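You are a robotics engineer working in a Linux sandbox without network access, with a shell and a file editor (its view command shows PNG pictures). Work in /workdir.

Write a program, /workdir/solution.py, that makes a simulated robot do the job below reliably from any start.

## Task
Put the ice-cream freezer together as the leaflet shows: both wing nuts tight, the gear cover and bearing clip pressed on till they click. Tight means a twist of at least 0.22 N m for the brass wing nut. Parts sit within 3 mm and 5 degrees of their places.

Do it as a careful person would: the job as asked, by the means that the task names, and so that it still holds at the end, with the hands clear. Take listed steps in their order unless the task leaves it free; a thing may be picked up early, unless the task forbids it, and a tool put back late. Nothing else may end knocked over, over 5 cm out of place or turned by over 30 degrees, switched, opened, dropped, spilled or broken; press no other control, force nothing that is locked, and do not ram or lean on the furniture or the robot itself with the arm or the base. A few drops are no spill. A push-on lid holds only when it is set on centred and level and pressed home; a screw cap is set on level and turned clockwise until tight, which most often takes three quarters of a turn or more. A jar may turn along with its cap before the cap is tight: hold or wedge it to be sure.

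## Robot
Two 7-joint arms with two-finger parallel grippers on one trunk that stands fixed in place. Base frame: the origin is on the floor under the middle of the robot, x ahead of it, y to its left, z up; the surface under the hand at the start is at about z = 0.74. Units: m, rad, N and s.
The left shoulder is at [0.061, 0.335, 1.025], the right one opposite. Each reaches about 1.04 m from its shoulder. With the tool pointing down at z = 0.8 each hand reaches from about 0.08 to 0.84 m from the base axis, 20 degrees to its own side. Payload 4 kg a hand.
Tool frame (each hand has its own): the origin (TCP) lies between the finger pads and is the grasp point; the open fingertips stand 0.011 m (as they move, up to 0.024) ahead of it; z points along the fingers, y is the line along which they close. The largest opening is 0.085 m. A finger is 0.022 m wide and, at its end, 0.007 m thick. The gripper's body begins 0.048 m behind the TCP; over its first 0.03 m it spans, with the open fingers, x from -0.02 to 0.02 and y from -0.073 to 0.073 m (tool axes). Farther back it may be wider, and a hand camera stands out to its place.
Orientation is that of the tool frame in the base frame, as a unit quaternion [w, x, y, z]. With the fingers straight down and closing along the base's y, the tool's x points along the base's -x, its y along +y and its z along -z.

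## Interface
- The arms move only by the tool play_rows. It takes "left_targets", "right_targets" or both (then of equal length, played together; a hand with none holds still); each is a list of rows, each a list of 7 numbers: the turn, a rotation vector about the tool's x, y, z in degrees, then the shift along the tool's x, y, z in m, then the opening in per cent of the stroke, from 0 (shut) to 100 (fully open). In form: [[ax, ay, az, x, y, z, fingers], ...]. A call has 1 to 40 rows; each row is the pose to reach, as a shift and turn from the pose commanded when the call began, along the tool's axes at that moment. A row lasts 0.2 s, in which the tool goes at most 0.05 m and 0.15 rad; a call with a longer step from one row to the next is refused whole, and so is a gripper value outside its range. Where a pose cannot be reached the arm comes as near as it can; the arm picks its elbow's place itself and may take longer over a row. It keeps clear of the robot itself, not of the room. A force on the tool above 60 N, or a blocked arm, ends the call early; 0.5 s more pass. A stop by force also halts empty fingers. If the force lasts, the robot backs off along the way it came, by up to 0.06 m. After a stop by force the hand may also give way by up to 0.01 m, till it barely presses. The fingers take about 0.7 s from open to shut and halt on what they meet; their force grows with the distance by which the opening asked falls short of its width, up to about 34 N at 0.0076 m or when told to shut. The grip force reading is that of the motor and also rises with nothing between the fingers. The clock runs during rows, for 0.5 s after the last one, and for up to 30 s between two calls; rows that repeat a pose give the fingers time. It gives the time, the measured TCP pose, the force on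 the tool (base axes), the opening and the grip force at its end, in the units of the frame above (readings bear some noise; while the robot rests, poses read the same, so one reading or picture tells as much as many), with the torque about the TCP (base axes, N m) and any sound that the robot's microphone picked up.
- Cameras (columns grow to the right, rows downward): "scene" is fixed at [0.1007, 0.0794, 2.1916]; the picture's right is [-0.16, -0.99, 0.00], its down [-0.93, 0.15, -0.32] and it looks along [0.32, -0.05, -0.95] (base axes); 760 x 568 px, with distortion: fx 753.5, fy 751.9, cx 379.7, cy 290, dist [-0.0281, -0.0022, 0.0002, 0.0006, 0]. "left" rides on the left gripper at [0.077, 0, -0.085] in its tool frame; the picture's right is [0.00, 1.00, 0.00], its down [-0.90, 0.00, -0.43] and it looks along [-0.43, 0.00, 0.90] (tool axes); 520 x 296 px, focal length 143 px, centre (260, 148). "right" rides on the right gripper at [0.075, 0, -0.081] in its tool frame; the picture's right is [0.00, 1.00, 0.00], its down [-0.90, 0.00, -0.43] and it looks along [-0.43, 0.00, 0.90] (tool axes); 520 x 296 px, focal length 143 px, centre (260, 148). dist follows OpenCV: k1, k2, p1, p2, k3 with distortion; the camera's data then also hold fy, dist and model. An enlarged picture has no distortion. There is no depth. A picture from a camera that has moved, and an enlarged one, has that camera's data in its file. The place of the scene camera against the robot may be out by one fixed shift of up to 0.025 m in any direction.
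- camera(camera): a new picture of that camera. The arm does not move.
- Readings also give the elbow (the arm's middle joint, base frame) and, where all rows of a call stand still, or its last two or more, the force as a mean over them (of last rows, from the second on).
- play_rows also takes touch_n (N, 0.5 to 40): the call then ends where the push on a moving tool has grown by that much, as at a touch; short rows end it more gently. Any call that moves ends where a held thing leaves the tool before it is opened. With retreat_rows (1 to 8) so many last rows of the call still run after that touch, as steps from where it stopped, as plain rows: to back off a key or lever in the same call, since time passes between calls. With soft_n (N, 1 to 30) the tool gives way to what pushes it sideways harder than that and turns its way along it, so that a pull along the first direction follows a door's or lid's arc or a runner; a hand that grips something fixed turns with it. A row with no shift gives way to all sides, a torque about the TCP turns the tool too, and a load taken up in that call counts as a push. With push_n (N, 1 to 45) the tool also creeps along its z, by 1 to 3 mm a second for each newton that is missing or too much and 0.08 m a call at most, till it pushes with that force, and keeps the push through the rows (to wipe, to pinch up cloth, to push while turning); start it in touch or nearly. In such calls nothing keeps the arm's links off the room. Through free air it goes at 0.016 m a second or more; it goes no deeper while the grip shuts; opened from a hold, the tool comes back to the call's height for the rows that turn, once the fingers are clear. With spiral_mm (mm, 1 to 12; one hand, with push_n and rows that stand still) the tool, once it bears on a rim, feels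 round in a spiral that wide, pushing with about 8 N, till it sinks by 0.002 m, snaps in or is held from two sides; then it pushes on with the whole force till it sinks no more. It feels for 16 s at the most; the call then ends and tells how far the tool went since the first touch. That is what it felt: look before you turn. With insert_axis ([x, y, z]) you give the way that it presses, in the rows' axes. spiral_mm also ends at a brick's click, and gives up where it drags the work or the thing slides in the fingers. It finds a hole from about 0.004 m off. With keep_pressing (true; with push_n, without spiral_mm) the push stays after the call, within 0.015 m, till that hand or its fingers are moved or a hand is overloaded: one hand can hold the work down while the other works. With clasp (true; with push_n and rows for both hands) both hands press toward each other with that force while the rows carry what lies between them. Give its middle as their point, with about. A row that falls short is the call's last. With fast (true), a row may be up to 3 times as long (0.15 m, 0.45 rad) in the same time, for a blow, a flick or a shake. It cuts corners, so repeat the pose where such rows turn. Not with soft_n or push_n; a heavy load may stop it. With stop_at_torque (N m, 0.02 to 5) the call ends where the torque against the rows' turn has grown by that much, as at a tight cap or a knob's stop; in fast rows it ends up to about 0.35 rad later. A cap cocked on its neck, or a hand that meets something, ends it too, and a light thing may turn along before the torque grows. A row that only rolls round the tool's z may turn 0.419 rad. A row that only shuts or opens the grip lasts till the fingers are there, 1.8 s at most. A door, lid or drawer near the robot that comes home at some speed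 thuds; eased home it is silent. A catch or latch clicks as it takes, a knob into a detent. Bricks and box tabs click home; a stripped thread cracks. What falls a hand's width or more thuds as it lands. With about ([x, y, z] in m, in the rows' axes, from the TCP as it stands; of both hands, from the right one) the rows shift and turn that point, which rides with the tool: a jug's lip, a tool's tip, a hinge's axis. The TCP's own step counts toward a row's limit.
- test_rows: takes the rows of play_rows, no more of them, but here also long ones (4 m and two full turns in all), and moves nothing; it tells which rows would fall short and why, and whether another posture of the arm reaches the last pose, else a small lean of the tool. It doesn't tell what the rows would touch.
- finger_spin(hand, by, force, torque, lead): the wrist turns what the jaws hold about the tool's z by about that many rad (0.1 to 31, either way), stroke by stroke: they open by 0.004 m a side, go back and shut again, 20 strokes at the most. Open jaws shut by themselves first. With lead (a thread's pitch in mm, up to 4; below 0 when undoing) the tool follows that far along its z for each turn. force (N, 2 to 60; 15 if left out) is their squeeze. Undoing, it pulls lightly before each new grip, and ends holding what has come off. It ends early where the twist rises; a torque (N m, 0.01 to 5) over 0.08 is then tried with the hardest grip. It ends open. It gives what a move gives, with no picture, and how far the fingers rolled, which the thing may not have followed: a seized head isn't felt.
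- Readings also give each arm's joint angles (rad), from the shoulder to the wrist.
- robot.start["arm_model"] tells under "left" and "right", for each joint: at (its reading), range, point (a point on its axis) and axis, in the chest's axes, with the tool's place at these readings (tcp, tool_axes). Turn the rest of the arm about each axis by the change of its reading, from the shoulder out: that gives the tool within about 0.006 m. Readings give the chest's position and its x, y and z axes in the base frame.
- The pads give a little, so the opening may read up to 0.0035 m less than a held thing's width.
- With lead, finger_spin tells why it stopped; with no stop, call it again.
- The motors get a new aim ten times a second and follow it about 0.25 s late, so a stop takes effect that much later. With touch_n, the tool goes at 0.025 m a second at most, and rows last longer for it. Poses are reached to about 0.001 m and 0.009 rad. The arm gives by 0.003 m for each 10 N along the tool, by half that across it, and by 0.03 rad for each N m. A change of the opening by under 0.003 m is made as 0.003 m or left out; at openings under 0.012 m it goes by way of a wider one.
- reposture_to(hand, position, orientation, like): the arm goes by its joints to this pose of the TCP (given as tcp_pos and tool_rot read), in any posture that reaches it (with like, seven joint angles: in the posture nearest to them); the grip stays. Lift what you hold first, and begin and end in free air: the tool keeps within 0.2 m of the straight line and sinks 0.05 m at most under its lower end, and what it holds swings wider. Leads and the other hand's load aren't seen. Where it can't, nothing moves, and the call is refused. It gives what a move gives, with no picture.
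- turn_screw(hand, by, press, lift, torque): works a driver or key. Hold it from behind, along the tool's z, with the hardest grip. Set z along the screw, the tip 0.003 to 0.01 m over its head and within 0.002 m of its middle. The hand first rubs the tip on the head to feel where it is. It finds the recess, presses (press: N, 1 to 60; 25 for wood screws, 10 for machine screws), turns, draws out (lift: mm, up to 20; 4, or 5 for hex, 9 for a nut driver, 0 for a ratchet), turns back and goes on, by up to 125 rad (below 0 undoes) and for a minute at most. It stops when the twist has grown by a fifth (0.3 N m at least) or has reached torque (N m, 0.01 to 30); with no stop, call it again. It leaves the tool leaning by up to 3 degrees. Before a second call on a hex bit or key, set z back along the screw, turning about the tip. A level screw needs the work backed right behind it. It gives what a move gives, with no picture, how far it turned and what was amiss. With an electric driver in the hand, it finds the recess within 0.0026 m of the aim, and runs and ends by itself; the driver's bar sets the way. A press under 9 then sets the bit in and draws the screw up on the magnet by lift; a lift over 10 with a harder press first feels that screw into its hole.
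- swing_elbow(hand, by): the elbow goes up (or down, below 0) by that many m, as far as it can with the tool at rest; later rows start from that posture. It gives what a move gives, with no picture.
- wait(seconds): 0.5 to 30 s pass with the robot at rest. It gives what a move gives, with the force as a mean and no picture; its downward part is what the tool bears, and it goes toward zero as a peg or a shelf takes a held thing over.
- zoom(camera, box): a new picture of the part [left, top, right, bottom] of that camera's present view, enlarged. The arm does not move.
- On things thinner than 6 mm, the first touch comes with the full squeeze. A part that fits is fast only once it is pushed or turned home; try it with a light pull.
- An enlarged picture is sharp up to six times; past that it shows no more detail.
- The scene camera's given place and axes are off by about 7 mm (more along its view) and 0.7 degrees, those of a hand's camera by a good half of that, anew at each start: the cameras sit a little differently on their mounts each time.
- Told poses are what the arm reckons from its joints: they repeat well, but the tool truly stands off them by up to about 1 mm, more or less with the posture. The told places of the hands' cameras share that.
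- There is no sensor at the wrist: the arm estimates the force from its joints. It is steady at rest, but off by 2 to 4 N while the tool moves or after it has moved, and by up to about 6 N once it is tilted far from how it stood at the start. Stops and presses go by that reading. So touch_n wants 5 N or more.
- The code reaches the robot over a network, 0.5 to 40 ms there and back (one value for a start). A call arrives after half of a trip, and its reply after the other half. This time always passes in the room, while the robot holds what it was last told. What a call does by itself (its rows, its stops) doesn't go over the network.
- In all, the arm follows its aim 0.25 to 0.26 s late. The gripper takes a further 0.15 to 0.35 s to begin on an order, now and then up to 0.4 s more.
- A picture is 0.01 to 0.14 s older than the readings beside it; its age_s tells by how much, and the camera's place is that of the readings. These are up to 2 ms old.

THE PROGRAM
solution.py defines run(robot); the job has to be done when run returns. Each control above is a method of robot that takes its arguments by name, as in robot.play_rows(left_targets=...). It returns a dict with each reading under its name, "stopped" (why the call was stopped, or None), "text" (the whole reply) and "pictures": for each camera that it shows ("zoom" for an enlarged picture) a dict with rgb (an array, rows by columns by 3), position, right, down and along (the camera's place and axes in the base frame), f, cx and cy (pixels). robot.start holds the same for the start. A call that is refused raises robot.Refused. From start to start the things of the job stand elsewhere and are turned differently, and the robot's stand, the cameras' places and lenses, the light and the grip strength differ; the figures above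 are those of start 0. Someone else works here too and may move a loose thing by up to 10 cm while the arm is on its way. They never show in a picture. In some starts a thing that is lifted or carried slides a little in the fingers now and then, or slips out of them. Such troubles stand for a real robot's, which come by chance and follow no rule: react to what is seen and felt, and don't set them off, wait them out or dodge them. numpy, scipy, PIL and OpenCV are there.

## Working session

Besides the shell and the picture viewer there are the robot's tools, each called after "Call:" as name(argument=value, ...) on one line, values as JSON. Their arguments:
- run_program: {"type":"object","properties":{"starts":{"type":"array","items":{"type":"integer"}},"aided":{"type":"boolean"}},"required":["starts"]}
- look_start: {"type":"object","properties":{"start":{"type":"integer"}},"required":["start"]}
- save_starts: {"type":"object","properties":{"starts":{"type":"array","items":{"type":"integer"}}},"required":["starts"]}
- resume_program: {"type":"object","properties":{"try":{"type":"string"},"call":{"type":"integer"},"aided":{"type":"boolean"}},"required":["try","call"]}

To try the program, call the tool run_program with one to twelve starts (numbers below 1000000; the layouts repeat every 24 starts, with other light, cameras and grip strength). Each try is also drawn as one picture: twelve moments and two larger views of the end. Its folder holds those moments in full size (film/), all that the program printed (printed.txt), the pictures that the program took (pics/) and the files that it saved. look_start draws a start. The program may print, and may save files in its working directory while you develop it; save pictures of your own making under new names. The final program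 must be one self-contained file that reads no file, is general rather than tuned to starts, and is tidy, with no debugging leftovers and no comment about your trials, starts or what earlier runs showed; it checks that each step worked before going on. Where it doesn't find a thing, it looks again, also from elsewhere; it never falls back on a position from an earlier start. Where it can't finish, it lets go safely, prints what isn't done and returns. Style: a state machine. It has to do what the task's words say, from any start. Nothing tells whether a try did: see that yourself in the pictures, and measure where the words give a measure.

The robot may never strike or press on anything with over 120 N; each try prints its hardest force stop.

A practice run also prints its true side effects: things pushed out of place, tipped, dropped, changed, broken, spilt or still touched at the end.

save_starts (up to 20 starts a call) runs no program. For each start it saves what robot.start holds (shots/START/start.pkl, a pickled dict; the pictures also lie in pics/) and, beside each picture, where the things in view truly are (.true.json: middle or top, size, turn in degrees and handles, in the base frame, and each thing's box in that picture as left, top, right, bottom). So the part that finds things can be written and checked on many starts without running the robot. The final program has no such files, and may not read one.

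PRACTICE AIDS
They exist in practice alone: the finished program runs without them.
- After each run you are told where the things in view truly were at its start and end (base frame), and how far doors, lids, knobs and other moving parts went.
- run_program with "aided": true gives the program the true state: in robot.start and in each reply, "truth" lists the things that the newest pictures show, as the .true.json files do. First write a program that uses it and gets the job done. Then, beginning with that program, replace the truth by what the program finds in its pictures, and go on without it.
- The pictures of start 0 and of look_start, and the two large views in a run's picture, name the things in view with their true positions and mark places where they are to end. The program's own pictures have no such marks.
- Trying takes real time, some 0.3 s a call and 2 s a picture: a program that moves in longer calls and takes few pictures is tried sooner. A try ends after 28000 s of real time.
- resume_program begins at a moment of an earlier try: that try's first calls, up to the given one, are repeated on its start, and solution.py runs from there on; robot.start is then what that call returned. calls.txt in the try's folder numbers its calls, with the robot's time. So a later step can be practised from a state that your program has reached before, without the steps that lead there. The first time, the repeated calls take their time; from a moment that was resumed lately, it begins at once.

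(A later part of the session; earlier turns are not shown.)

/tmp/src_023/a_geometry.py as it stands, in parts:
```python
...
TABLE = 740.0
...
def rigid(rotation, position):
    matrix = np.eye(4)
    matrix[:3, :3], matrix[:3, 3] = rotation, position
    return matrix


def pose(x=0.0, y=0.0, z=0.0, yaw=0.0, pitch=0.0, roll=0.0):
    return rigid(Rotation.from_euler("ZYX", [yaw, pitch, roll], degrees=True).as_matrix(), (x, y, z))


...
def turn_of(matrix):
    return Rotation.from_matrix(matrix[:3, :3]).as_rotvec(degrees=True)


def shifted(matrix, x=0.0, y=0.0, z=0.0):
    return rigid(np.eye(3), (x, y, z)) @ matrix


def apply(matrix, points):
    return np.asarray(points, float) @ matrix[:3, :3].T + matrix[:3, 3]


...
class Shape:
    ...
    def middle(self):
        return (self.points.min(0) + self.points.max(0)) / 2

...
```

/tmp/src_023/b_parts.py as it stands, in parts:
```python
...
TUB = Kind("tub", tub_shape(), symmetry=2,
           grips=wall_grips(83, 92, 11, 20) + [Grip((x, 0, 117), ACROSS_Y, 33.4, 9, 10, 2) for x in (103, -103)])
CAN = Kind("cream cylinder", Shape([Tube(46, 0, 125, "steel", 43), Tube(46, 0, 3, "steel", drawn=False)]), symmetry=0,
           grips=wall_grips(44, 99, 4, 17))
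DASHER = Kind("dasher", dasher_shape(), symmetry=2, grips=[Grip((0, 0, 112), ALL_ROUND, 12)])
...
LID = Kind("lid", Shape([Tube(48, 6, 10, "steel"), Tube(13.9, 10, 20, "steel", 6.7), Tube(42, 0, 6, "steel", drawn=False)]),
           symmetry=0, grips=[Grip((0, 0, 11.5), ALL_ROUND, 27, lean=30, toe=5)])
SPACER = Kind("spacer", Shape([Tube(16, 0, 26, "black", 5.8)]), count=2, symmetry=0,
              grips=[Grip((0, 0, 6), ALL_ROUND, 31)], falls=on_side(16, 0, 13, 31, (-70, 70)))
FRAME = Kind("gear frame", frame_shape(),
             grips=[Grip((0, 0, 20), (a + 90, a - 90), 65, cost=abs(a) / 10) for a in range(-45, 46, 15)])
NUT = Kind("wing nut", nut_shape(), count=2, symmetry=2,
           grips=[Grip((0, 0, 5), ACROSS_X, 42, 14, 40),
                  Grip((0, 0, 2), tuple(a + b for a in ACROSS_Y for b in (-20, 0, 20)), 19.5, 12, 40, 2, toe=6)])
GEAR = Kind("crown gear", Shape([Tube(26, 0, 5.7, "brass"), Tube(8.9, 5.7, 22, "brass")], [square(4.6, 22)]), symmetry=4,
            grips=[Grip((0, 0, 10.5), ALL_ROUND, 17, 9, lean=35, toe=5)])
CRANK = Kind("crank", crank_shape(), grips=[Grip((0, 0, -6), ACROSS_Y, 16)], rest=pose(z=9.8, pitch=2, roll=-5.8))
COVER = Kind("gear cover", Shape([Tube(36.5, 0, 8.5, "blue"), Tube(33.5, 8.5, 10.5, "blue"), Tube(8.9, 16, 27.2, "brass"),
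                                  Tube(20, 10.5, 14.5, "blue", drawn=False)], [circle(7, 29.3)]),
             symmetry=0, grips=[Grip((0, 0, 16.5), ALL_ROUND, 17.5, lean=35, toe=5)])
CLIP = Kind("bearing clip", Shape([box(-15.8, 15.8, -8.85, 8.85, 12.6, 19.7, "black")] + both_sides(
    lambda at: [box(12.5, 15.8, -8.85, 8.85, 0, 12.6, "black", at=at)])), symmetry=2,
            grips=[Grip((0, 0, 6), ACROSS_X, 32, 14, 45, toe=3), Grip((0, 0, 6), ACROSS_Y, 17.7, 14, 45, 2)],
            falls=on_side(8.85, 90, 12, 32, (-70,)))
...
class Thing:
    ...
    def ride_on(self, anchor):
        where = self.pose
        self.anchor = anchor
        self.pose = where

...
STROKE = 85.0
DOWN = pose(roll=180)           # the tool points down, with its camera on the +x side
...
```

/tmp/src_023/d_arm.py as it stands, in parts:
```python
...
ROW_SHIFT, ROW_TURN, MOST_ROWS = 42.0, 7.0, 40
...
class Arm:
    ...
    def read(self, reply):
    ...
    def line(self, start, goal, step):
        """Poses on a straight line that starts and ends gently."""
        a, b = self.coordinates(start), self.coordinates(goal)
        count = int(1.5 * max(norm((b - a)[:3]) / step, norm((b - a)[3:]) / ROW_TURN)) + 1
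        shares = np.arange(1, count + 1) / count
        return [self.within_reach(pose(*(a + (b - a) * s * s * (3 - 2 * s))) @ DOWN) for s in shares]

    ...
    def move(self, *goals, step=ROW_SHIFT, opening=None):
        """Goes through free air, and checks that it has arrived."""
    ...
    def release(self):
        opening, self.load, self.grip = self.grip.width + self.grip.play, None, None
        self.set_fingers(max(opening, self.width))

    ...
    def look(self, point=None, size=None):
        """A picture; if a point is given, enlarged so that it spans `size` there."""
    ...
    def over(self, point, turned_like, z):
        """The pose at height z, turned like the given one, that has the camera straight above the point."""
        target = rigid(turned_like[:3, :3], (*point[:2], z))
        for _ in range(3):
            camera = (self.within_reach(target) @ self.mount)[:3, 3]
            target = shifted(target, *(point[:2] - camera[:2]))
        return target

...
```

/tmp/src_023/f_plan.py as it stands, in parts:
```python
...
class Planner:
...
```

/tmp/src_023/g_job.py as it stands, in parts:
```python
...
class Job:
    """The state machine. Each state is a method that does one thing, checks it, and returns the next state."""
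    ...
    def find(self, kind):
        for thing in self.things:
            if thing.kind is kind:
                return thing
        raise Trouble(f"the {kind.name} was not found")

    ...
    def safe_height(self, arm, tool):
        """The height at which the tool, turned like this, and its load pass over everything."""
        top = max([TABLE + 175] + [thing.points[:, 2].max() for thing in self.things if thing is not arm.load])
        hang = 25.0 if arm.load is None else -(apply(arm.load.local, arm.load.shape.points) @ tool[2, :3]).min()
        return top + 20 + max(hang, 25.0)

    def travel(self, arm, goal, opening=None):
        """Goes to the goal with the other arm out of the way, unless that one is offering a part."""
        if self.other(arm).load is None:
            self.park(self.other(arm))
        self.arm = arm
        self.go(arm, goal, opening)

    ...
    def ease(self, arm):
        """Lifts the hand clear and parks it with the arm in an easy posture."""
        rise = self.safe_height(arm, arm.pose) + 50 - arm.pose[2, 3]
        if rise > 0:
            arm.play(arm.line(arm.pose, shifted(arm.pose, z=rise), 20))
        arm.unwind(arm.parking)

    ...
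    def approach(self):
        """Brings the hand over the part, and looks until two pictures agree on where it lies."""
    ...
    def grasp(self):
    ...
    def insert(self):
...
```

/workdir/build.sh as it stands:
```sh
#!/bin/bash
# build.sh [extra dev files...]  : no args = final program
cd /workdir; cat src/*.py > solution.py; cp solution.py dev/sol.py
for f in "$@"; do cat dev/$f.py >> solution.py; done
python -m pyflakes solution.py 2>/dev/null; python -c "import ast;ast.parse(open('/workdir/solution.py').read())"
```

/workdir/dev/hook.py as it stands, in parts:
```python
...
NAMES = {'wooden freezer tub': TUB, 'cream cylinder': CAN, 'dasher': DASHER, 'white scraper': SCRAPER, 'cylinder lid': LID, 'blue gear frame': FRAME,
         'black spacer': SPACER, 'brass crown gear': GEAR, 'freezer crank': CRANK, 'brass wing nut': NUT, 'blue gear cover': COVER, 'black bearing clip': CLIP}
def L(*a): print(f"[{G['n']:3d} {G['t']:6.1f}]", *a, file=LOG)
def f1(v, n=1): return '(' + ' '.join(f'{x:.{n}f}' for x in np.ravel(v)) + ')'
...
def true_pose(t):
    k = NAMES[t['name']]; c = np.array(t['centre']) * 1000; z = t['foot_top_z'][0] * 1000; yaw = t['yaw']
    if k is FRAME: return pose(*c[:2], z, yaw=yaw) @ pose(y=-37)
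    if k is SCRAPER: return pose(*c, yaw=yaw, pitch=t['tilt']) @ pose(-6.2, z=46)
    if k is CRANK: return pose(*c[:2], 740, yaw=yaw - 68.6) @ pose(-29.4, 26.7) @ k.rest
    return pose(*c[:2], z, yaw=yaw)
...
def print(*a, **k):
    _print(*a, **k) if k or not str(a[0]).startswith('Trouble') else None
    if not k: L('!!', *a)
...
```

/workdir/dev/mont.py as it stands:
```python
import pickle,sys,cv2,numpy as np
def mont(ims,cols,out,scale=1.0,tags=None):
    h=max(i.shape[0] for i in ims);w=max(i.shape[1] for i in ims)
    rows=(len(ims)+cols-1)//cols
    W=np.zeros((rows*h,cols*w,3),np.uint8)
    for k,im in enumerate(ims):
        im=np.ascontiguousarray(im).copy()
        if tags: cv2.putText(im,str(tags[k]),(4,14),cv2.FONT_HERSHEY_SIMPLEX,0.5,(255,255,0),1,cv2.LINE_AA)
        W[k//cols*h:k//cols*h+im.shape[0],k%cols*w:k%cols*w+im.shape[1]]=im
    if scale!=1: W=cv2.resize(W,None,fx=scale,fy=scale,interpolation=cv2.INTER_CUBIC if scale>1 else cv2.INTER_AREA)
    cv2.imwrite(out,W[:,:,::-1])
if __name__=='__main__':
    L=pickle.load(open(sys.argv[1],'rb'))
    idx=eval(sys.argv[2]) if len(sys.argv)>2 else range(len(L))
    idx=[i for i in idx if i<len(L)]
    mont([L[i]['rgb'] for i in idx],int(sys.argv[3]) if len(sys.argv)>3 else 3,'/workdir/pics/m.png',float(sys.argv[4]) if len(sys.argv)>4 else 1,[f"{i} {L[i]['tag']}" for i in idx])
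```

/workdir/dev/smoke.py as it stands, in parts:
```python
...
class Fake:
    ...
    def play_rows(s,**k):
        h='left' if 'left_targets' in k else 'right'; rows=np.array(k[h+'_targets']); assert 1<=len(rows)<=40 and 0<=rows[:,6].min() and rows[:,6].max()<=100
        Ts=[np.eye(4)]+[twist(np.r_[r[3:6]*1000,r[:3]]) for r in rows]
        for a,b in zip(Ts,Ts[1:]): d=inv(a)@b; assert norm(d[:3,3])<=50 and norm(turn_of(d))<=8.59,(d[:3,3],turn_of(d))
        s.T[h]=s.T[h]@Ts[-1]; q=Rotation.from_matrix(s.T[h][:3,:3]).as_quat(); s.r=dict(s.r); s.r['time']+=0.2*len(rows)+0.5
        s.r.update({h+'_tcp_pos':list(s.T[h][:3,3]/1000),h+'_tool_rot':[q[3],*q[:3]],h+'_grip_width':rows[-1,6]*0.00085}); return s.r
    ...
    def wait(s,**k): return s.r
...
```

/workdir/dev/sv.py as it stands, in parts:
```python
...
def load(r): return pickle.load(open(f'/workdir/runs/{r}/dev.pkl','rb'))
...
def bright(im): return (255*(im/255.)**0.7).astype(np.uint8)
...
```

```bash
cd /workdir && python3 - <<'E'
import json
t=json.load(open('shots/0/pics/000_scene.true.json'))
t=t if isinstance(t,list) else t.get('things',t)
print(t[3] if isinstance(t,list) else t)
E
cat dev/tipper.py dev/resurvey.py dev/stopafter.py dev/six.py dev/ed.py; sed -n 1,25p dev/surv.py; cat dev/sv.py
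for r in 017_start74:910 017_start76:671 017_start76:714 017_start84:577 017_start89:894 018_start84:629 018_start84:737 018_start85:307 018_start89:319 023_start118:224 023_start118:795 023_start97:288; do d=${r%:*}; c=${r#*:}; awk -v c=$c -F'[][]' '{split($2,a," ")} /== lift/{t0=a[2]} a[1]==c && /left the tool/{printf "%.1f ", a[2]-t0}' runs/$d/log.txt; done
```

```text
{'name': 'white scraper', 'centre': [0.656, 0.346, 0.804], 'size': [0.027, 0.014, 0.092], 'yaw': -103.0, 'tilt': 4, 'foot_top_z': [0.757, 0.851], 'box': [187, 250, 209, 272]}
def tip(s, part, spot, pick_lean, drop_lean, clear):
    grips, holds, costs = ways_to_hold(part); room = Room(s.things, [part] + [part.anchor] * bool(part.anchor), 4); best = None
    for arm in s.arms:
        for g, h, c in zip(grips, holds, costs):
            T = part.pose @ h; lean = Rotation.from_matrix((T @ DOWN)[:3, :3]).as_euler('ZYX', degrees=True)[1]
            k = abs(lean - pick_lean) + g.cost * 3 + arm.strain(T) + arm.strain(raised(T, 30)) + abs(wrap(yaw_of(T) - arm.bearing(T))) / 60
            if k < (best[0] if best else np.inf) and room.cost(T, g) < np.inf: best = (k, Plan(arm, g, h))
    s.part, s.plan, s.place = part, best[1], None; arm = s.plan.arm
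    s.approach(); s.grasp(); arm.move(shifted(arm.pose, z=30), step=10)
    T = pose(*spot, 0, yaw=arm.bearing(pose(*spot, 800) @ DOWN), pitch=drop_lean) @ DOWN
    low = min(apply(T @ part.local, part.shape.points)[:, 2].min() - clear, apply(T, hand_shape(40, None, True).points)[:, 2].min() - 8)
    T = shifted(T, z=TABLE - low); s.travel(arm, T); arm.release(); arm.set_fingers(70)
    arm.move(shifted(arm.pose, z=120)); s.things.remove(part)
    s.travel(arm, arm.over(np.array([*spot, TABLE]), DOWN, 960), STROKE); arm.look(np.array([*spot, TABLE]), 240)
    L('TIPPED', part.kind.name, [t for t in G['truth'] if NAMES.get(t['name']) is part.kind])
_w2 = Job.wake
def wake2(s):
    _w2(s)
    near = lambda kind, xy: min(s.loose(kind), key=lambda t: norm(t.middle[:2] - xy))
    for kind, xy, spot, a, b, c in TIPS:
        try: tip(s, near(kind, xy), spot, a, b, c)
        except Trouble as e: L('TIPFAIL', e); s.arm.load and s.arm.release(); s.ease(s.arm)
    for arm in s.arms: s.park(arm)
Job.wake = wake2
TIPS = [(NUT, (507, -76), (507, -100), 30, -60, 3), (SPACER, (507, 155), (500, 200), 30, -60, 2), (CLIP, (882, -32), (500, -430), -30, 35, 15),
        (DASHER, (852, 310), (720, 270), 0, -45, 2), (SCRAPER, (702, 449), (500, 320), 0, 25, 2)]

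_w3 = Job.wake
def wake3(s):
    _w3(s); return s.survey
Job.wake = wake3
_tick=Job.tick_off
def tick_off(s):
    r=_tick(s); G['ticks']=G.get('ticks',0)+1
    return None if G['ticks']>=globals().get('STOP_AFTER',1) else r
Job.tick_off=tick_off
STOP_AFTER=3
def sub(f,a,b):
    f='/workdir/'+f; s=open(f).read(); assert s.count(a)==1,(f,s.count(a),a); open(f,'w').write(s.replace(a,b))
def between(f,a,b,new):
    f='/workdir/'+f; s=open(f).read(); i=s.index(a); j=s.index(b,i+1) if b else len(s); open(f,'w').write(s[:i]+new+s[j:])
J='src/g_job.py'; P='src/b_parts.py'; V='src/c_vision.py'; A='src/d_arm.py'; S='src/e_search.py'; L='src/f_plan.py'; G='src/a_geometry.py'
"""survey data with calibrated mounts and true things"""
import sys,pickle,os; sys.path.insert(0,'/workdir/dev')
from sv import *
from layouts import layout
import sol
NAMES = {'wooden freezer tub': TUB, 'cream cylinder': CAN, 'dasher': DASHER, 'white scraper': SCRAPER, 'cylinder lid': LID, 'blue gear frame': FRAME,
         'black spacer': SPACER, 'brass crown gear': GEAR, 'freezer crank': CRANK, 'brass wing nut': NUT, 'blue gear cover': COVER, 'black bearing clip': CLIP}
def true_pose(t):
    k = NAMES[t['name']]; c = np.array(t['centre']) * 1000; z = t['foot_top_z'][0] * 1000; yaw = t['yaw']
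    if k is FRAME: return pose(*c[:2], z, yaw=yaw) @ pose(y=-37)
    if k is SCRAPER: return pose(*c, yaw=yaw, pitch=t['tilt']) @ pose(-6.2, z=46)
    if k is CRANK: return pose(*c[:2], 740, yaw=yaw - 68.6) @ pose(-29.4, 26.7) @ k.rest
    return pose(*c[:2], z, yaw=yaw)
def true_things(s):
    T=[Thing(NAMES[t['name']],true_pose(t)) for t in layout(s) if t['name'] in NAMES]
    a,b=[t for t in T if t.kind is SCRAPER]
    return T+[Thing(STAND,pose(*(a.pose[:2,3]+b.pose[:2,3])/2,TABLE,yaw=yaw_of(a.pose)))]
STARTS=[24,26,31,32,33,38,39,40,41,44,46,47]
def views_of(s):
    D=load(f'009_start{s}'); f=f'/workdir/runs/009_start{s}/mounts.pkl'
    if not os.path.exists(f):
        M={}
        for d in (D['views'][0],D['views'][9]):
            best=None; v=mkview(d)
            for o in product((-6,0,6),repeat=3):
"""sv.py RUN [view ids] cols scale | RUN f[fit ids] : show views, or fits with model overlay"""
import sys,pickle,numpy as np,cv2
sys.path.insert(0,'/workdir/dev')
from sol import *
from mont import mont
KINDS={k.name:k for k in globals().values() if isinstance(k,Kind)}
def load(r): return pickle.load(open(f'/workdir/runs/{r}/dev.pkl','rb'))
class A:
    def __init__(s,m,w): s.mount=m; s.width=w
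def mkview(d,mounts=None):
    return View(d,A((mounts or {}).get(d['side'],d['mount']),d['width']),d['tool'])
def mkthing(name,T,rest=None,done=False):
    t=Thing(KINDS[name],T,fall=next((f for f in KINDS[name].falls if rest is not None and np.allclose(f.rest,rest)),None)); t.done=done; return t
def bright(im): return (255*(im/255.)**0.7).astype(np.uint8)
def overlay(v,things,others=(),im=None,col=(255,0,255)):
    im=bright(v.rgb) if im is None else im
    for t in things:
        P,T=t.shape.edges(apply(inv(t.pose),v.camera[:3,3])); W=apply(t.pose,P); ok=v.shows(W,[o for o in others if o is not t])
        for p in v.project(W[ok]): cv2.circle(im,tuple(np.round(p*16).astype(int)),9,col,-1,cv2.LINE_AA,4)
    return im
if __name__=='__main__':
    ims=[];tags=[];a=sys.argv[1:]; cols=3; sc=1.0
    while a:
        if a[0][0]=='-': cols,sc=int(a[0][1:].split('x')[0]),float(a[0].split('x')[1]); a=a[1:]; continue
        D=load(a[0]); q=a[1]; a=a[2:]
        if q[0]=='f':
            for i in eval(q[1:]):
                F=D['fits'][i]
                for k in F['views']:
                    ims.append(overlay(mkview(D['views'][k],F['mounts']),[mkthing(F['kind'],F['after'],F['rest'])],[mkthing(*o) for o in F['others']])); tags.append(f'f{i} v{k}')
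        else:
            for k in eval(q): ims.append(bright(D['views'][k]['rgb'])); tags.append(f"v{k} {D['views'][k]['state']}")
    mont(ims,cols,'/workdir/pics/m.png',sc,tags)
4.9 3.8 3.4 3.7 3.1 3.8 4.5 5.3 4.1 4.5 6.6 4.0 
```

```bash
cd /workdir && cat > dev/dropper.py <<'E'


def let_fall(s, rng):
    """Carries the held part toward the tub as aim does, and opens the fingers on the way."""
    arm, part = s.arm, s.part
    goal = rigid(arm.pose[:3, :3], apply(s.find(TUB).pose, (0, 0, 0)))
    goal[2, 3] = s.safe_height(arm, goal) + 15
    corner = shifted(arm.pose, z=goal[2, 3] - 15 - arm.pose[2, 3])
    path = arm.line(arm.pose, corner, ROW_SHIFT) + arm.line(corner, goal, ROW_SHIFT)
    k = min(int(rng.integers(2, 15)), len(path) - 3)
    rows = []
    for i, T in enumerate(path[:k + 4]):
        d = inv(arm.aim) @ T
        rows.append([*map(float, turn_of(d)), *map(float, d[:3, 3] / 1000), 0.0 if i < k else min(100.0, 100 * (arm.grip.width + 14) / STROKE)])
    arm.load = None; arm.opening = min(STROKE, arm.grip.width + 14); arm.grip = None
    part.anchor, part.local = None, s.origin[0]
    arm.read(s.robot.play_rows(**{arm.side + '_targets': rows}))
    arm.read(s.robot.wait(seconds=2.0))
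    return k, path[min(k + 1, len(path) - 1)][:3, 3] - path[0][:3, 3]
E
cat > dev/dropstat.py <<'E'


def drop_test(s):
    rng = np.random.default_rng(int(abs(s.find(TUB).pose[0, 3]) * 1000))
    pool = [t for t in s.things if t.kind in (SPACER, NUT, CLIP, GEAR, COVER, LID, CRANK, DASHER, CAN, FRAME)]
    order = {CLIP: 0, NUT: 1, SPACER: 2, GEAR: 3, COVER: 4, CRANK: 5, LID: 6, FRAME: 7, DASHER: 8, CAN: 9}
    pool.sort(key=lambda t: order[t.kind])
    for rnd in range(3):
        for part in list(pool):
            if G['t'] > 900: return
            try:
                s.plan = Planner(s.arms, s.things, 2).move(part, [part.pose], 20)
                if s.plan is None: pool.remove(part); continue
                s.part, s.place = part, None
                s.approach(); s.grasp(); s.arm.move(shifted(s.arm.pose, z=25), step=10)
                k, at = let_fall(s, rng); arm = s.arm
                s.travel(arm, arm.over(part.middle, pose(pitch=-20 if part.middle[0] > 600 else 0) @ DOWN, 1100), STROKE); arm.look()
                others = [t for t in s.things if t.kind is part.kind and t is not part]
                c = [t for t in G['truth'] if NAMES.get(t['name']) is part.kind and all(norm(np.array(t['centre']) * 1000 - o.middle) > 8 for o in others)]
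                if not c: L('DROP', part.kind.name, k, f1(at, 0), 'LOST'); pool.remove(part); s.things.remove(part); continue
                t = min(c, key=lambda t: norm(np.array(t['centre']) * 1000 - part.middle)); p = np.array(t['centre']) * 1000
                L('DROP', part.kind.name, k, f1(at, 0), 'went', f1(p - part.middle, 0), 'tilt', t['tilt'], 'z', t['foot_top_z'], 'yaw', t['yaw'], 'view', len(VIEWS))
                upright = abs(t['foot_top_z'][0] - .74) < .004 and (t['tilt'] < 8 or part.kind is SPACER and t['tilt'] > 172 or part.kind is CRANK)
                part.pose = true_pose(t)
                if part.kind is SPACER: part.pose = pose(*p[:2], TABLE)
                if not upright or part.kind is CRANK:
                    if p[2] > 700:
                        s.travel(arm, arm.over(p, pose(pitch=-20 if p[0] > 600 else 0) @ DOWN, 1010), STROKE); arm.look(p, 3 * part.shape.size)
                    if not upright: pool.remove(part)
            except Trouble as e:
                L('DROPFAIL', part.kind.name, e)
                if part in pool: pool.remove(part)
                if s.arm.load is not None: s.arm.load.ride_on(None)
                if s.arm.grip: s.arm.release()
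                s.ease(s.arm)
_cal = Job.calibrate
def calibrate(s):
    _cal(s); drop_test(s)
Job.calibrate = calibrate
E
./build.sh hook dropper dropstat
```

```text
(no output)
```

Call:
run_program(starts=[97,99,106,115,117,119], aided=true)

```text
start 97: the program ran to its end; ended at 629 s after 351 calls; force stops 0; side effects: ic dasher on the floor; ic dasher was dropped, not set down; ic cover was dropped, not set down; ic gear was dropped, not set down; ic crank was dropped, not set down; picture: runs/024_start97/film.png
truly, at the start (base frame, m): wooden freezer tub middle [0.6, 0.03, 0.827], turned -90.0 degrees; cream cylinder middle [0.759, 0.172, 0.802], turned 95.0 degrees; dasher middle [0.559, 0.231, 0.82], turned 154.0 degrees; white scraper middle [0.731, 0.33, 0.804], turned -74.0 degrees; white scraper middle [0.712, 0.395, 0.804], turned 106.0 degrees; cylinder lid middle [0.541, 0.371, 0.749], turned -2.0 degrees; blue gear frame middle [0.627, -0.232, 0.76], turned 85.0 degrees; black spacer middle [0.437, 0.346, 0.753], turned -58.0 degrees; black spacer middle [0.47, 0.288, 0.753], turned 168.0 degrees; brass crown gear middle [0.44, 0.009, 0.751], turned 60.0 degrees; freezer crank middle [0.455, -0.225, 0.751], turned 161.0 degrees; brass wing nut middle [0.47, -0.08, 0.751], turned -54.0 degrees; brass wing nut middle [0.766, -0.381, 0.751], turned -103.0 degrees; blue gear cover middle [0.761, -0.003, 0.754], turned -51.0 degrees; black bearing clip middle [0.846, -0.146, 0.75], turned -115.0 degrees
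truly, at the end (base frame, m): wooden freezer tub middle [0.6, 0.03, 0.827], turned -90.0 degrees; cream cylinder middle [0.831, 0.069, 0.786], turned 26.0 degrees; dasher middle [0.314, 0.062, 0.025], turned -75.0 degrees; white scraper middle [0.731, 0.33, 0.804], turned -74.0 degrees; white scraper middle [0.712, 0.395, 0.804], turned 106.0 degrees; cylinder lid middle [0.54, 0.37, 0.749], turned 4.0 degrees; blue gear frame middle [0.647, -0.17, 0.76], turned 84.0 degrees; black spacer middle [0.478, 0.266, 0.753], turned -66.0 degrees; black spacer middle [0.582, 0.042, 0.765], turned 119.0 degrees; brass crown gear middle [0.576, 0.03, 0.789], turned 59.0 degrees; freezer crank middle [0.496, -0.028, 0.751], turned -177.0 degrees; brass wing nut middle [0.574, 0.016, 0.763], turned -23.0 degrees; brass wing nut middle [0.755, -0.35, 0.751], turned -106.0 degrees; blue gear cover middle [0.628, 0.025, 0.776], turned -42.0 degrees; black bearing clip middle [0.559, -0.093, 0.75], turned 73.0 degrees
left 14 t 628.5

start 99: the program ran to its end; ended at 499 s after 263 calls; force stops 0; side effects: ic crank on the floor; ic gear was dropped, not set down; ic can was dropped, not set down; ic frame was dropped, not set down; ic lid was dropped, not set down; ic cover was dropped, not set down; picture: runs/024_start99/film.png
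truly, at the start (base frame, m): wooden freezer tub middle [0.623, 0.1, 0.827], turned -95.0 degrees; cream cylinder middle [0.717, 0.301, 0.802], turned 108.0 degrees; dasher middle [0.567, 0.321, 0.82], turned 33.0 degrees; white scraper middle [0.731, 0.409, 0.804], turned -77.0 degrees; white scraper middle [0.715, 0.475, 0.804], turned 103.0 degrees; cylinder lid middle [0.506, 0.477, 0.749], turned -98.0 degrees; blue gear frame middle [0.691, -0.162, 0.76], turned -98.0 degrees; black spacer middle [0.451, 0.195, 0.753], turned 12.0 degrees; black spacer middle [0.445, 0.284, 0.753], turned -130.0 degrees; brass crown gear middle [0.468, 0.068, 0.751], turned -22.0 degrees; freezer crank middle [0.502, -0.195, 0.751], turned 143.0 degrees; brass wing nut middle [0.832, -0.128, 0.751], turned 155.0 degrees; brass wing nut middle [0.64, -0.442, 0.751], turned 23.0 degrees; blue gear cover middle [0.799, 0.163, 0.754], turned 161.0 degrees; black bearing clip middle [0.81, 0.001, 0.75], turned 111.0 degrees
truly, at the end (base frame, m): wooden freezer tub middle [0.623, 0.101, 0.827], turned -95.0 degrees; cream cylinder middle [0.825, 0.329, 0.786], turned 145.0 degrees; dasher middle [0.579, 0.297, 0.82], turned 40.0 degrees; white scraper middle [0.811, 0.483, 0.746], turned -40.0 degrees; white scraper middle [0.712, 0.511, 0.804], turned 116.0 degrees; cylinder lid middle [0.551, 0.347, 0.781], turned -118.0 degrees; blue gear frame middle [0.694, -0.04, 0.76], turned -95.0 degrees; black spacer middle [0.447, 0.216, 0.753], turned 28.0 degrees; black spacer middle [0.564, 0.164, 0.878], turned -131.0 degrees; brass crown gear middle [0.641, 0.105, 0.763], turned -48.0 degrees; freezer crank middle [0.402, -0.004, 0.011], turned 148.0 degrees; brass wing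 nut middle [0.786, -0.118, 0.751], turned 150.0 degrees; brass wing nut middle [0.629, -0.264, 0.747], turned 8.0 degrees; blue gear cover middle [0.794, 0.154, 0.754], turned 167.0 degrees; black bearing clip middle [0.855, -0.112, 0.749], turned 104.0 degrees; leaflet middle [0.98, 0.059, 0.873], turned -88.0 degrees
left 14 t 499.2

start 106: the program ran to its end; ended at 714 s after 407 calls; force stops 0; side effects: ic cover was dropped, not set down; ic crank was dropped, not set down; ic lid was dropped, not set down; ic dasher was dropped, not set down; ic gear was dropped, not set down; ic frame was dropped, not set down; picture: runs/024_start106/film.png
truly, at the start (base frame, m): wooden freezer tub middle [0.576, 0.07, 0.827], turned -91.0 degrees; cream cylinder middle [0.764, 0.114, 0.802], turned 147.0 degrees; dasher middle [0.509, 0.287, 0.82], turned -62.0 degrees; white scraper middle [0.704, 0.279, 0.804], turned -74.0 degrees; white scraper middle [0.686, 0.345, 0.804], turned 106.0 degrees; cylinder lid middle [0.652, 0.457, 0.749], turned 44.0 degrees; blue gear frame middle [0.682, -0.193, 0.76], turned -94.0 degrees; black spacer middle [0.461, 0.505, 0.753], turned 130.0 degrees; black spacer middle [0.427, 0.151, 0.753], turned 180.0 degrees; brass crown gear middle [0.553, -0.096, 0.751], turned -105.0 degrees; freezer crank middle [0.457, -0.157, 0.751], turned 153.0 degrees; brass wing nut middle [0.845, -0.312, 0.751], turned 93.0 degrees; brass wing nut middle [0.7, -0.4, 0.751], turned 55.0 degrees; blue gear cover middle [0.811, -0.034, 0.754], turned 179.0 degrees; black bearing clip middle [0.553, -0.211, 0.75], turned -167.0 degrees; drying stand middle [0.695, 0.312, 0.792], turned -74.0 degrees
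truly, at the end (base frame, m): wooden freezer tub middle [0.576, 0.07, 0.827], turned -91.0 degrees; cream cylinder middle [0.818, 0.219, 0.786], turned 122.0 degrees; dasher middle [0.546, 0.105, 0.852], turned -65.0 degrees; white scraper middle [0.704, 0.279, 0.804], turned -74.0 degrees; white scraper middle [0.686, 0.345, 0.804], turned 106.0 degrees; cylinder lid middle [0.614, 0.269, 0.749], turned 54.0 degrees; blue gear frame middle [0.672, -0.138, 0.76], turned -96.0 degrees; black spacer middle [0.704, 0.033, 0.755], turned 175.0 degrees; black spacer middle [0.459, 0.204, 0.755], turned -171.0 degrees; brass crown gear middle [0.587, 0.071, 0.772], turned -138.0 degrees; freezer crank middle [0.491, -0.111, 0.751], turned 136.0 degrees; brass wing nut middle [0.79, -0.287, 0.751], turned -29.0 degrees; brass wing nut middle [0.798, -0.361, 0.747], turned 167.0 degrees; blue gear cover middle [0.775, -0.046, 0.754], turned -160.0 degrees; black bearing clip middle [0.553, 0.048, 0.762], turned -137.0 degrees; drying stand middle [0.695, 0.312, 0.792], turned -74.0 degrees
left 14 t 714.1

start 115: the program ran to its end; ended at 626 s after 366 calls; force stops 0; side effects: ic gear was dropped, not set down; ic lid was dropped, not set down; ic cover was dropped, not set down; ic dasher was dropped, not set down; ic crank was dropped, not set down; ic frame was dropped, not set down; picture: runs/024_start115/film.png
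truly, at the start (base frame, m): wooden freezer tub middle [0.58, 0.064, 0.827], turned -90.0 degrees; cream cylinder middle [0.744, 0.223, 0.802], turned -99.0 degrees; dasher middle [0.456, 0.27, 0.82], turned -126.0 degrees; white scraper middle [0.705, 0.356, 0.804], turned -90.0 degrees; white scraper middle [0.705, 0.424, 0.804], turned 90.0 degrees; cylinder lid middle [0.497, 0.403, 0.749], turned -85.0 degrees; blue gear frame middle [0.676, -0.203, 0.76], turned -92.0 degrees; black spacer middle [0.44, 0.125, 0.753], turned 66.0 degrees; black spacer middle [0.667, 0.543, 0.753], turned -8.0 degrees; brass crown gear middle [0.803, 0.09, 0.751], turned 110.0 degrees; freezer crank middle [0.466, -0.195, 0.751], turned 150.0 degrees; brass wing nut middle [0.603, -0.433, 0.751], turned -34.0 degrees; brass wing nut middle [0.762, -0.395, 0.751], turned 126.0 degrees; blue gear cover middle [0.867, -0.312, 0.754], turned 18.0 degrees; black bearing clip middle [0.577, -0.194, 0.75], turned -94.0 degrees; drying stand middle [0.705, 0.39, 0.792], turned -90.0 degrees
truly, at the end (base frame, m): wooden freezer tub middle [0.578, 0.063, 0.827], turned -91.0 degrees; cream cylinder middle [0.842, 0.075, 0.786], turned 172.0 degrees; dasher middle [0.575, 0.059, 0.832], turned -144.0 degrees; white scraper middle [0.705, 0.356, 0.804], turned -90.0 degrees; white scraper middle [0.705, 0.424, 0.804], turned 90.0 degrees; cylinder lid middle [0.525, 0.273, 0.749], turned -81.0 degrees; blue gear frame middle [0.69, -0.032, 0.802], turned -66.0 degrees; black spacer middle [0.547, 0.064, 0.765], turned 80.0 degrees; black spacer middle [0.798, 0.636, 0.755], turned -179.0 degrees; brass crown gear middle [0.606, 0.07, 0.766], turned 123.0 degrees; freezer crank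 middle [0.462, -0.019, 0.751], turned 176.0 degrees; brass wing nut middle [0.596, -0.238, 0.751], turned -34.0 degrees; brass wing nut middle [0.687, -0.175, 0.749], turned 37.0 degrees; blue gear cover middle [0.862, -0.317, 0.754], turned -5.0 degrees; black bearing clip middle [0.565, 0.119, 0.783], turned -15.0 degrees; drying stand middle [0.705, 0.39, 0.792], turned -90.0 degrees
left 14 t 626.0

start 117: the program ran to its end; ended at 483 s after 280 calls; force stops 0; side effects: ic crank on the floor; ic lid was dropped, not set down; ic can was dropped, not set down; ic cover was dropped, not set down; ic gear was dropped, not set down; ic crank was dropped, not set down; picture: runs/024_start117/film.png
truly, at the start (base frame, m): wooden freezer tub middle [0.6, 0.08, 0.827], turned -90.0 degrees; cream cylinder middle [0.651, 0.28, 0.802], turned -178.0 degrees; dasher middle [0.444, 0.217, 0.82], turned 176.0 degrees; white scraper middle [0.689, 0.389, 0.804], turned -88.0 degrees; white scraper middle [0.686, 0.457, 0.804], turned 92.0 degrees; cylinder lid middle [0.517, 0.391, 0.749], turned -115.0 degrees; blue gear frame middle [0.667, -0.182, 0.76], turned -75.0 degrees; black spacer middle [0.797, 0.347, 0.753], turned 172.0 degrees; black spacer middle [0.454, 0.011, 0.753], turned -84.0 degrees; brass crown gear middle [0.741, 0.138, 0.751], turned 89.0 degrees; freezer crank middle [0.491, -0.171, 0.751], turned 165.0 degrees; brass wing nut middle [0.774, -0.354, 0.751], turned -136.0 degrees; brass wing nut middle [0.531, -0.395, 0.751], turned -30.0 degrees; blue gear cover middle [0.756, 0.005, 0.754], turned 2.0 degrees; black bearing clip middle [0.672, -0.371, 0.75], turned 9.0 degrees
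truly, at the end (base frame, m): wooden freezer tub middle [0.599, 0.081, 0.827], turned -89.0 degrees; cream cylinder middle [0.712, 0.248, 0.786], turned 116.0 degrees; dasher middle [0.521, 0.204, 0.821], turned 172.0 degrees; white scraper middle [0.689, 0.389, 0.804], turned -88.0 degrees; white scraper middle [0.686, 0.457, 0.804], turned 92.0 degrees; cylinder lid middle [0.523, 0.39, 0.749], turned -124.0 degrees; blue gear frame middle [0.761, -0.055, 0.76], turned -95.0 degrees; black spacer middle [0.804, 0.257, 0.755], turned 151.0 degrees; black spacer middle [0.614, 0.099, 0.767], turned -58.0 degrees; brass crown gear middle [0.757, 0.124, 0.751], turned 82.0 degrees; brass wing nut middle [0.777, -0.468, 0.747], turned 125.0 degrees; brass wing nut middle [0.569, -0.28, 0.751], turned 150.0 degrees; blue gear cover middle [0.714, 0.028, 0.754], turned 5.0 degrees; black bearing clip middle [0.686, -0.261, 0.75], turned 123.0 degrees; drying stand middle [0.688, 0.423, 0.792], turned -88.0 degrees
left 14 t 483.5

start 119: the program ran to its end; ended at 622 s after 356 calls; force stops 0; side effects: ic gear was dropped, not set down; ic can was dropped, not set down; ic crank was dropped, not set down; ic frame was dropped, not set down; ic cover was dropped, not set down; ic dasher was dropped, not set down; picture: runs/024_start119/film.png
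truly, at the start (base frame, m): wooden freezer tub middle [0.65, 0.034, 0.827], turned -91.0 degrees; cream cylinder middle [0.831, 0.015, 0.802], turned 57.0 degrees; dasher middle [0.622, 0.258, 0.82], turned -104.0 degrees; white scraper middle [0.733, 0.391, 0.804], turned -69.0 degrees; white scraper middle [0.709, 0.454, 0.804], turned 111.0 degrees; cylinder lid middle [0.843, 0.209, 0.749], turned -151.0 degrees; blue gear frame middle [0.774, -0.27, 0.76], turned -84.0 degrees; black spacer middle [0.6, 0.45, 0.753], turned -8.0 degrees; black spacer middle [0.819, 0.453, 0.753], turned -37.0 degrees; brass crown gear middle [0.603, -0.253, 0.751], turned -91.0 degrees; freezer crank middle [0.51, -0.207, 0.751], turned 166.0 degrees; brass wing nut middle [0.495, -0.091, 0.751], turned -169.0 degrees; brass wing nut middle [0.666, -0.492, 0.751], turned -134.0 degrees; blue gear cover middle [0.784, -0.175, 0.754], turned -83.0 degrees; black bearing clip middle [0.608, -0.356, 0.75], turned -96.0 degrees
truly, at the end (base frame, m): wooden freezer tub middle [0.65, 0.034, 0.827], turned -91.0 degrees; cream cylinder middle [0.833, 0.178, 0.786], turned -4.0 degrees; dasher middle [0.75, 0.284, 0.765], turned -63.0 degrees; white scraper middle [0.733, 0.391, 0.804], turned -69.0 degrees; white scraper middle [0.709, 0.454, 0.804], turned 111.0 degrees; cylinder lid middle [0.754, 0.127, 0.749], turned -151.0 degrees; blue gear frame middle [0.762, -0.222, 0.76], turned -84.0 degrees; black spacer middle [0.643, 0.335, 0.755], turned 173.0 degrees; black spacer middle [0.961, 0.366, 0.755], turned 103.0 degrees; brass crown gear middle [0.618, -0.163, 0.751], turned -91.0 degrees; freezer crank middle [0.624, 0.026, 0.823], turned -172.0 degrees; brass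 wing nut middle [0.577, -0.075, 0.751], turned -169.0 degrees; brass wing nut middle [0.599, -0.476, 0.751], turned -133.0 degrees; blue gear cover middle [0.672, 0.012, 0.768], turned -162.0 degrees; black bearing clip middle [0.769, -0.117, 0.75], turned 61.0 degrees
left 14 t 621.7
```

```bash
cd /workdir && grep -H "DROP" runs/024_*/log.txt | sed 's/runs\/024_start//; s/\/log.txt:\[[^]]*\]//; s/DROP //' | sort -k2,3 -s | cut -c1-140
```

```text
99 DROPFAIL dasher the dasher is not where it was
97 DROPFAIL gear frame the gear frame is not where it was
97 DROPFAIL lid the lid has slipped out of the fingers
119 DROPFAIL wing nut the wing nut is not where it was
99 DROPFAIL wing nut the wing nut is not where it was
106 bearing clip 14 (21 258 174) went (5 266 12) tilt 0 z [0.752, 0.772] yaw -142.0 view 26
115 bearing clip 12 (2 203 172) went (-10 315 34) tilt 75 z [0.763, 0.804] yaw -11.0 view 26
117 bearing clip 11 (-21 129 165) went (14 110 0) tilt 180 z [0.74, 0.76] yaw 123.0 view 26
119 bearing clip 13 (23 215 169) went (161 238 0) tilt 180 z [0.74, 0.76] yaw 61.0 view 40
97 bearing clip 13 (-194 141 173) went (-287 53 0) tilt 180 z [0.74, 0.76] yaw 73.0 view 40
99 bearing clip 7 (-28 16 163) went (45 -112 -1) tilt 90 z [0.74, 0.758] yaw 104.0 view 26
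115 crank 11 (73 142 167) went (-5 175 -0) tilt 95 z [0.733, 0.77] yaw 176.0 view 56
117 crank 12 (83 176 169) went (111 244 -740) tilt 95 z [-0.007, 0.03] yaw 119.0 view 59
97 crank 12 (107 178 170) went (41 195 -0) tilt 95 z [0.733, 0.77] yaw -177.0 view 70
119 crank 14 (138 231 173) went (113 231 72) tilt 119 z [0.732, 0.914] yaw -172.0 view 68
99 crank 6 (3 5 161) went (-100 191 -740) tilt 95 z [-0.007, 0.03] yaw 148.0 view 55
106 crank 9 (45 76 165) went (37 42 3) tilt 100 z [0.733, 0.774] yaw 143.0 view 57
106 cream cylinder 10 (-142 -15 175) went (54 104 -16) tilt 90 z [0.731, 0.841] yaw 122.0 view 74
115 cream cylinder 2 (0 0 94) went (-65 -36 12) tilt 51 z [0.725, 0.903] yaw -85.0 view 74
117 cream cylinder 9 (-22 -102 168) went (61 -32 -16) tilt 90 z [0.721, 0.851] yaw 116.0 view 77
119 cream cylinder 5 (0 0 161) went (2 161 -16) tilt 90 z [0.739, 0.832] yaw -4.0 view 86
97 cream cylinder 2 (0 0 94) went (72 -104 -16) tilt 90 z [0.723, 0.849] yaw 26.0 view 83
99 cream cylinder 9 (-33 -86 166) went (108 28 -16) tilt 90 z [0.722, 0.851] yaw 145.0 view 70
106 crown gear 10 (21 153 174) went (-3 -4 0) tilt 0 z [0.74, 0.762] yaw -109.0 view 49
106 crown gear 4 (0 0 151) went (11 -9 0) tilt 0 z [0.74, 0.762] yaw -142.0 view 88
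106 crown gear 11 (13 171 175) went (20 182 22) tilt 28 z [0.752, 0.794] yaw -137.0 view 112
115 crown gear 8 (-70 -9 165) went (-79 -12 0) tilt 0 z [0.74, 0.762] yaw 105.0 view 48
115 crown gear 4 (0 0 151) went (2 -1 0) tilt 0 z [0.74, 0.762] yaw 104.0 view 88
115 crown gear 10 (-134 -9 174) went (-119 -5 15) tilt 135 z [0.74, 0.792] yaw 123.0 view 110
117 crown gear 5 (0 0 161) went (10 -7 0) tilt 0 z [0.74, 0.762] yaw 89.0 view 51
117 crown gear 5 (0 0 161) went (5 -3 0) tilt 0 z [0.74, 0.762] yaw 87.0 view 82
117 crown gear 5 (0 0 161) went (3 -4 0) tilt 0 z [0.74, 0.762] yaw 82.0 view 90
119 crown gear 3 (0 0 127) went (2 0 0) tilt 0 z [0.74, 0.762] yaw -91.0 view 59
119 crown gear 9 (14 87 165) went (15 89 0) tilt 0 z [0.74, 0.762] yaw -92.0 view 99
119 crown gear 6 (1 9 161) went (-2 1 0) tilt 0 z [0.74, 0.762] yaw -91.0 view 116
97 crown gear 5 (0 0 160) went (-0 0 0) tilt 0 z [0.74, 0.762] yaw 60.0 view 62
97 crown gear 5 (0 0 160) went (1 -0 0) tilt 0 z [0.74, 0.762] yaw 59.0 view 101
97 crown gear 10 (148 20 174) went (137 21 38) tilt 0 z [0.778, 0.8] yaw 59.0 view 118
99 crown gear 9 (114 24 171) went (173 36 12) tilt 0 z [0.752, 0.774] yaw -48.0 view 46
106 dasher 11 (53 -167 175) went (27 -142 33) tilt 25 z [0.756, 0.948] yaw -65.0 view 129
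115 dasher 13 (120 -199 175) went (127 -208 13) tilt 0 z [0.752, 0.912] yaw -134.0 view 69
117 dasher 2 (0 0 93) went (78 -12 1) tilt 52 z [0.738, 0.902] yaw 172.0 view 72
119 dasher 2 (0 0 93) went (129 25 -54) tilt 96 z [0.698, 0.832] yaw -63.0 view 81
106 dasher 4 (0 0 151) went (1 1 1) tilt 0 z [0.74, 0.9] yaw -52.0 view 70
97 dasher 6 (2 -9 161) went (-244 -169 -794) tilt 96 z [-0.042, 0.091] yaw -75.0 view 79
106 dasher 8 (17 -57 164) went (9 -43 1) tilt 0 z [0.74, 0.9] yaw -53.0 view 104
106 gear cover 6 (-6 3 161) went (14 -20 0) tilt 0 z [0.74, 0.769] yaw -172.0 view 53
106 gear cover 4 (0 0 151) went (11 14 0) tilt 0 z [0.74, 0.769] yaw -166.0 view 92
106 gear cover 8 (-55 25 163) went (-61 -3 0) tilt 0 z [0.74, 0.769] yaw -160.0 view 117
115 gear cover 3 (0 0 127) went (-3 -1 0) tilt 0 z [0.74, 0.769] yaw 11.0 view 52
115 gear cover 6 (-3 4 161) went (-0 -4 0) tilt 0 z [0.74, 0.769] yaw -4.0 view 92
115 gear cover 2 (0 0 94) went (-1 0 0) tilt 0 z [0.74, 0.769] yaw -5.0 view 115
117 gear cover 8 (-60 30 166) went (-44 21 0) tilt 0 z [0.74, 0.769] yaw 6.0 view 55
119 gear cover 11 (-99 156 171) went (-126 187 14) tilt 147 z [0.728, 0.808] yaw 170.0 view 63
97 gear cover 2 (0 0 94) went (1 6 0) tilt 0 z [0.74, 0.769] yaw -48.0 view 66
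97 gear cover 10 (-140 40 175) went (-125 36 22) tilt 17 z [0.748, 0.805] yaw -42.0 view 105
99 gear cover 3 (0 0 127) went (1 -3 0) tilt 0 z [0.74, 0.769] yaw 158.0 view 51
99 gear cover 7 (-34 -12 163) went (-11 -7 0) tilt 0 z [0.74, 0.769] yaw 160.0 view 79
99 gear cover 2 (0 0 94) went (6 0 0) tilt 0 z [0.74, 0.769] yaw 167.0 view 87
106 gear frame 8 (-15 57 164) went (-10 57 0) tilt 0 z [0.74, 0.78] yaw -94.0 view 66
106 gear frame 5 (0 0 161) went (2 -0 0) tilt 0 z [0.74, 0.78] yaw -95.0 view 100
106 gear frame 5 (0 0 161) went (1 1 0) tilt 0 z [0.74, 0.78] yaw -96.0 view 125
115 gear frame 3 (0 0 127) went (-1 -0 0) tilt 0 z [0.74, 0.78] yaw -92.0 view 65
115 gear frame 14 (-55 260 176) went (17 171 42) tilt 76 z [0.674, 0.93] yaw -66.0 view 100
117 gear frame 12 (-25 213 174) went (94 128 0) tilt 180 z [0.74, 0.78] yaw -95.0 view 67
119 gear frame 8 (-13 48 163) went (-9 43 0) tilt 0 z [0.74, 0.78] yaw -84.0 view 77
119 gear frame 6 (-2 7 161) went (-3 4 0) tilt 0 z [0.74, 0.78] yaw -84.0 view 103
119 gear frame 5 (0 0 161) went (1 1 0) tilt 0 z [0.74, 0.78] yaw -84.0 view 120
99 gear frame 11 (-21 167 171) went (4 123 0) tilt 180 z [0.74, 0.78] yaw -95.0 view 64
115 lid 10 (29 -109 166) went (31 -123 -1) tilt 0 z [0.74, 0.759] yaw -81.0 view 119
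119 lid 10 (-94 -88 169) went (-88 -83 -1) tilt 0 z [0.74, 0.759] yaw -151.0 view 73
99 lid 10 (30 -98 164) went (45 -131 31) tilt 55 z [0.723, 0.839] yaw -118.0 view 59
106 lid 12 (-35 -174 169) went (-0 -1 -1) tilt 0 z [0.74, 0.759] yaw 49.0 view 62
106 lid 13 (-42 -213 169) went (-38 -183 -1) tilt 0 z [0.74, 0.759] yaw 55.0 view 96
117 lid 2 (0 0 94) went (-2 1 -1) tilt 0 z [0.74, 0.759] yaw -124.0 view 94
117 lid 3 (0 0 127) went (5 2 -1) tilt 0 z [0.74, 0.759] yaw -116.0 view 63
106 lid 4 (0 0 151) went (-0 -5 -1) tilt 0 z [0.74, 0.759] yaw 54.0 view 121
115 lid 4 (0 0 151) went (-1 -4 -1) tilt 0 z [0.74, 0.759] yaw -74.0 view 61
115 lid 5 (0 0 160) went (-2 -3 -1) tilt 0 z [0.74, 0.759] yaw -79.0 view 96
117 lid 5 (0 0 161) went (2 -1 -1) tilt 0 z [0.74, 0.759] yaw -123.0 view 86
117 spacer 10 (134 63 175) went (160 87 14) tilt 90 z [0.746, 0.788] yaw -59.0 view 46
99 spacer 12 (140 -144 172) went (120 -121 125) tilt 0 z [0.865, 0.891] yaw -131.0 view 37
106 spacer 14 (62 -239 168) went (242 -476 2) tilt 90 z [0.734, 0.776] yaw 175.0 view 83
97 spacer 14 (120 -235 175) went (124 -243 12) tilt 0 z [0.752, 0.778] yaw 142.0 view 53
106 spacer 3 (0 0 127) went (3 2 0) tilt 0 z [0.74, 0.766] yaw 116.0 view 40
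117 spacer 3 (0 0 127) went (7 -89 2) tilt 90 z [0.734, 0.776] yaw 151.0 view 41
97 spacer 3 (0 0 127) went (8 -0 0) tilt 0 z [0.74, 0.766] yaw -43.0 view 97
119 spacer 4 (0 0 151) went (24 -68 0) tilt 180 z [0.74, 0.766] yaw 176.0 view 55
97 spacer 4 (0 0 151) went (-9 -1 0) tilt 0 z [0.74, 0.766] yaw -45.0 view 58
99 spacer 4 (0 0 151) went (-1 -1 0) tilt 0 z [0.74, 0.766] yaw 36.0 view 42
115 spacer 5 (0 0 160) went (19 1 0) tilt 0 z [0.74, 0.766] yaw -12.0 view 40
115 spacer 5 (0 0 161) went (93 51 0) tilt 0 z [0.74, 0.766] yaw -17.0 view 79
115 spacer 5 (0 0 161) went (20 42 2) tilt 90 z [0.74, 0.77] yaw -179.0 view 105
99 spacer 5 (0 0 160) went (-2 -2 0) tilt 0 z [0.74, 0.766] yaw 35.0 view 75
99 spacer 6 (10 -5 162) went (-2 26 0) tilt 0 z [0.74, 0.766] yaw 28.0 view 83
115 spacer 7 (36 -16 164) went (33 -14 0) tilt 0 z [0.74, 0.766] yaw 45.0 view 44
106 spacer 8 (59 -32 166) went (32 53 2) tilt 90 z [0.74, 0.77] yaw -171.0 view 44
119 spacer 8 (-15 -38 161) went (143 -88 2) tilt 90 z [0.74, 0.77] yaw 103.0 view 50
119 spacer 8 (4 -60 164) went (12 22 2) tilt 90 z [0.74, 0.77] yaw 173.0 view 111
115 spacer 9 (104 -47 175) went (69 -27 24) tilt 77 z [0.755, 0.799] yaw 25.0 view 83
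119 spacer 9 (6 -79 165) went (10 -72 0) tilt 180 z [0.74, 0.766] yaw -179.0 view 95
97 spacer 9 (37 -71 164) went (43 -79 0) tilt 0 z [0.74, 0.766] yaw -66.0 view 114
106 wing nut 10 (-54 80 164) went (-55 78 0) tilt 0 z [0.74, 0.762] yaw 98.0 view 31
106 wing nut 5 (0 0 161) went (98 39 -4) tilt 121 z [0.734, 0.761] yaw 167.0 view 35
106 wing nut 7 (-12 17 162) went (36 -108 0) tilt 0 z [0.74, 0.762] yaw -30.0 view 79
106 wing nut 9 (-31 54 163) went (-35 58 0) tilt 0 z [0.74, 0.762] yaw -29.0 view 108
115 wing nut 13 (-75 192 166) went (-74 220 -2) tilt 90 z [0.74, 0.758] yaw 37.0 view 31
115 wing nut 13 (-9 208 167) went (-6 195 0) tilt 0 z [0.74, 0.762] yaw -34.0 view 36
117 wing nut 11 (18 123 164) went (38 115 0) tilt 180 z [0.74, 0.762] yaw 150.0 view 31
117 wing nut 5 (0 0 161) went (3 -114 -4) tilt 121 z [0.734, 0.761] yaw 125.0 view 36
119 wing nut 7 (-0 16 161) went (-2 10 0) tilt 0 z [0.74, 0.762] yaw -134.0 view 46
119 wing nut 10 (-2 88 163) went (-63 7 0) tilt 0 z [0.74, 0.762] yaw -132.0 view 91
119 wing nut 5 (0 0 161) went (-2 -2 0) tilt 0 z [0.74, 0.762] yaw -133.0 view 107
97 wing nut 7 (-7 18 161) went (-3 8 0) tilt 0 z [0.74, 0.762] yaw -105.0 view 45
97 wing nut 2 (0 0 94) went (-7 7 0) tilt 0 z [0.74, 0.762] yaw -54.0 view 49
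97 wing nut 2 (0 0 93) went (-0 0 0) tilt 0 z [0.74, 0.762] yaw -105.0 view 88
97 wing nut 11 (139 104 175) went (111 88 12) tilt 0 z [0.752, 0.774] yaw -23.0 view 92
97 wing nut 7 (-7 17 163) went (-6 21 0) tilt 0 z [0.74, 0.762] yaw -106.0 view 110
99 wing nut 12 (-4 153 165) went (-12 169 -2) tilt 90 z [0.739, 0.76] yaw 8.0 view 31
```

```bash
cd /workdir && python3 - <<'E'
import sys; sys.path.insert(0,'dev')
from sv import *
L=[(106,35),(117,36),(115,31),(99,31),(117,31),(99,26),(119,81),(119,86),(106,74)]
ims=[bright(load(f'024_start{s}')['views'][k]['rgb']) for s,k in L]
mont(ims,3,'pics/m.png',0.55,[f'{s} v{k}' for s,k in L])
E
```

```text
(no output)
```

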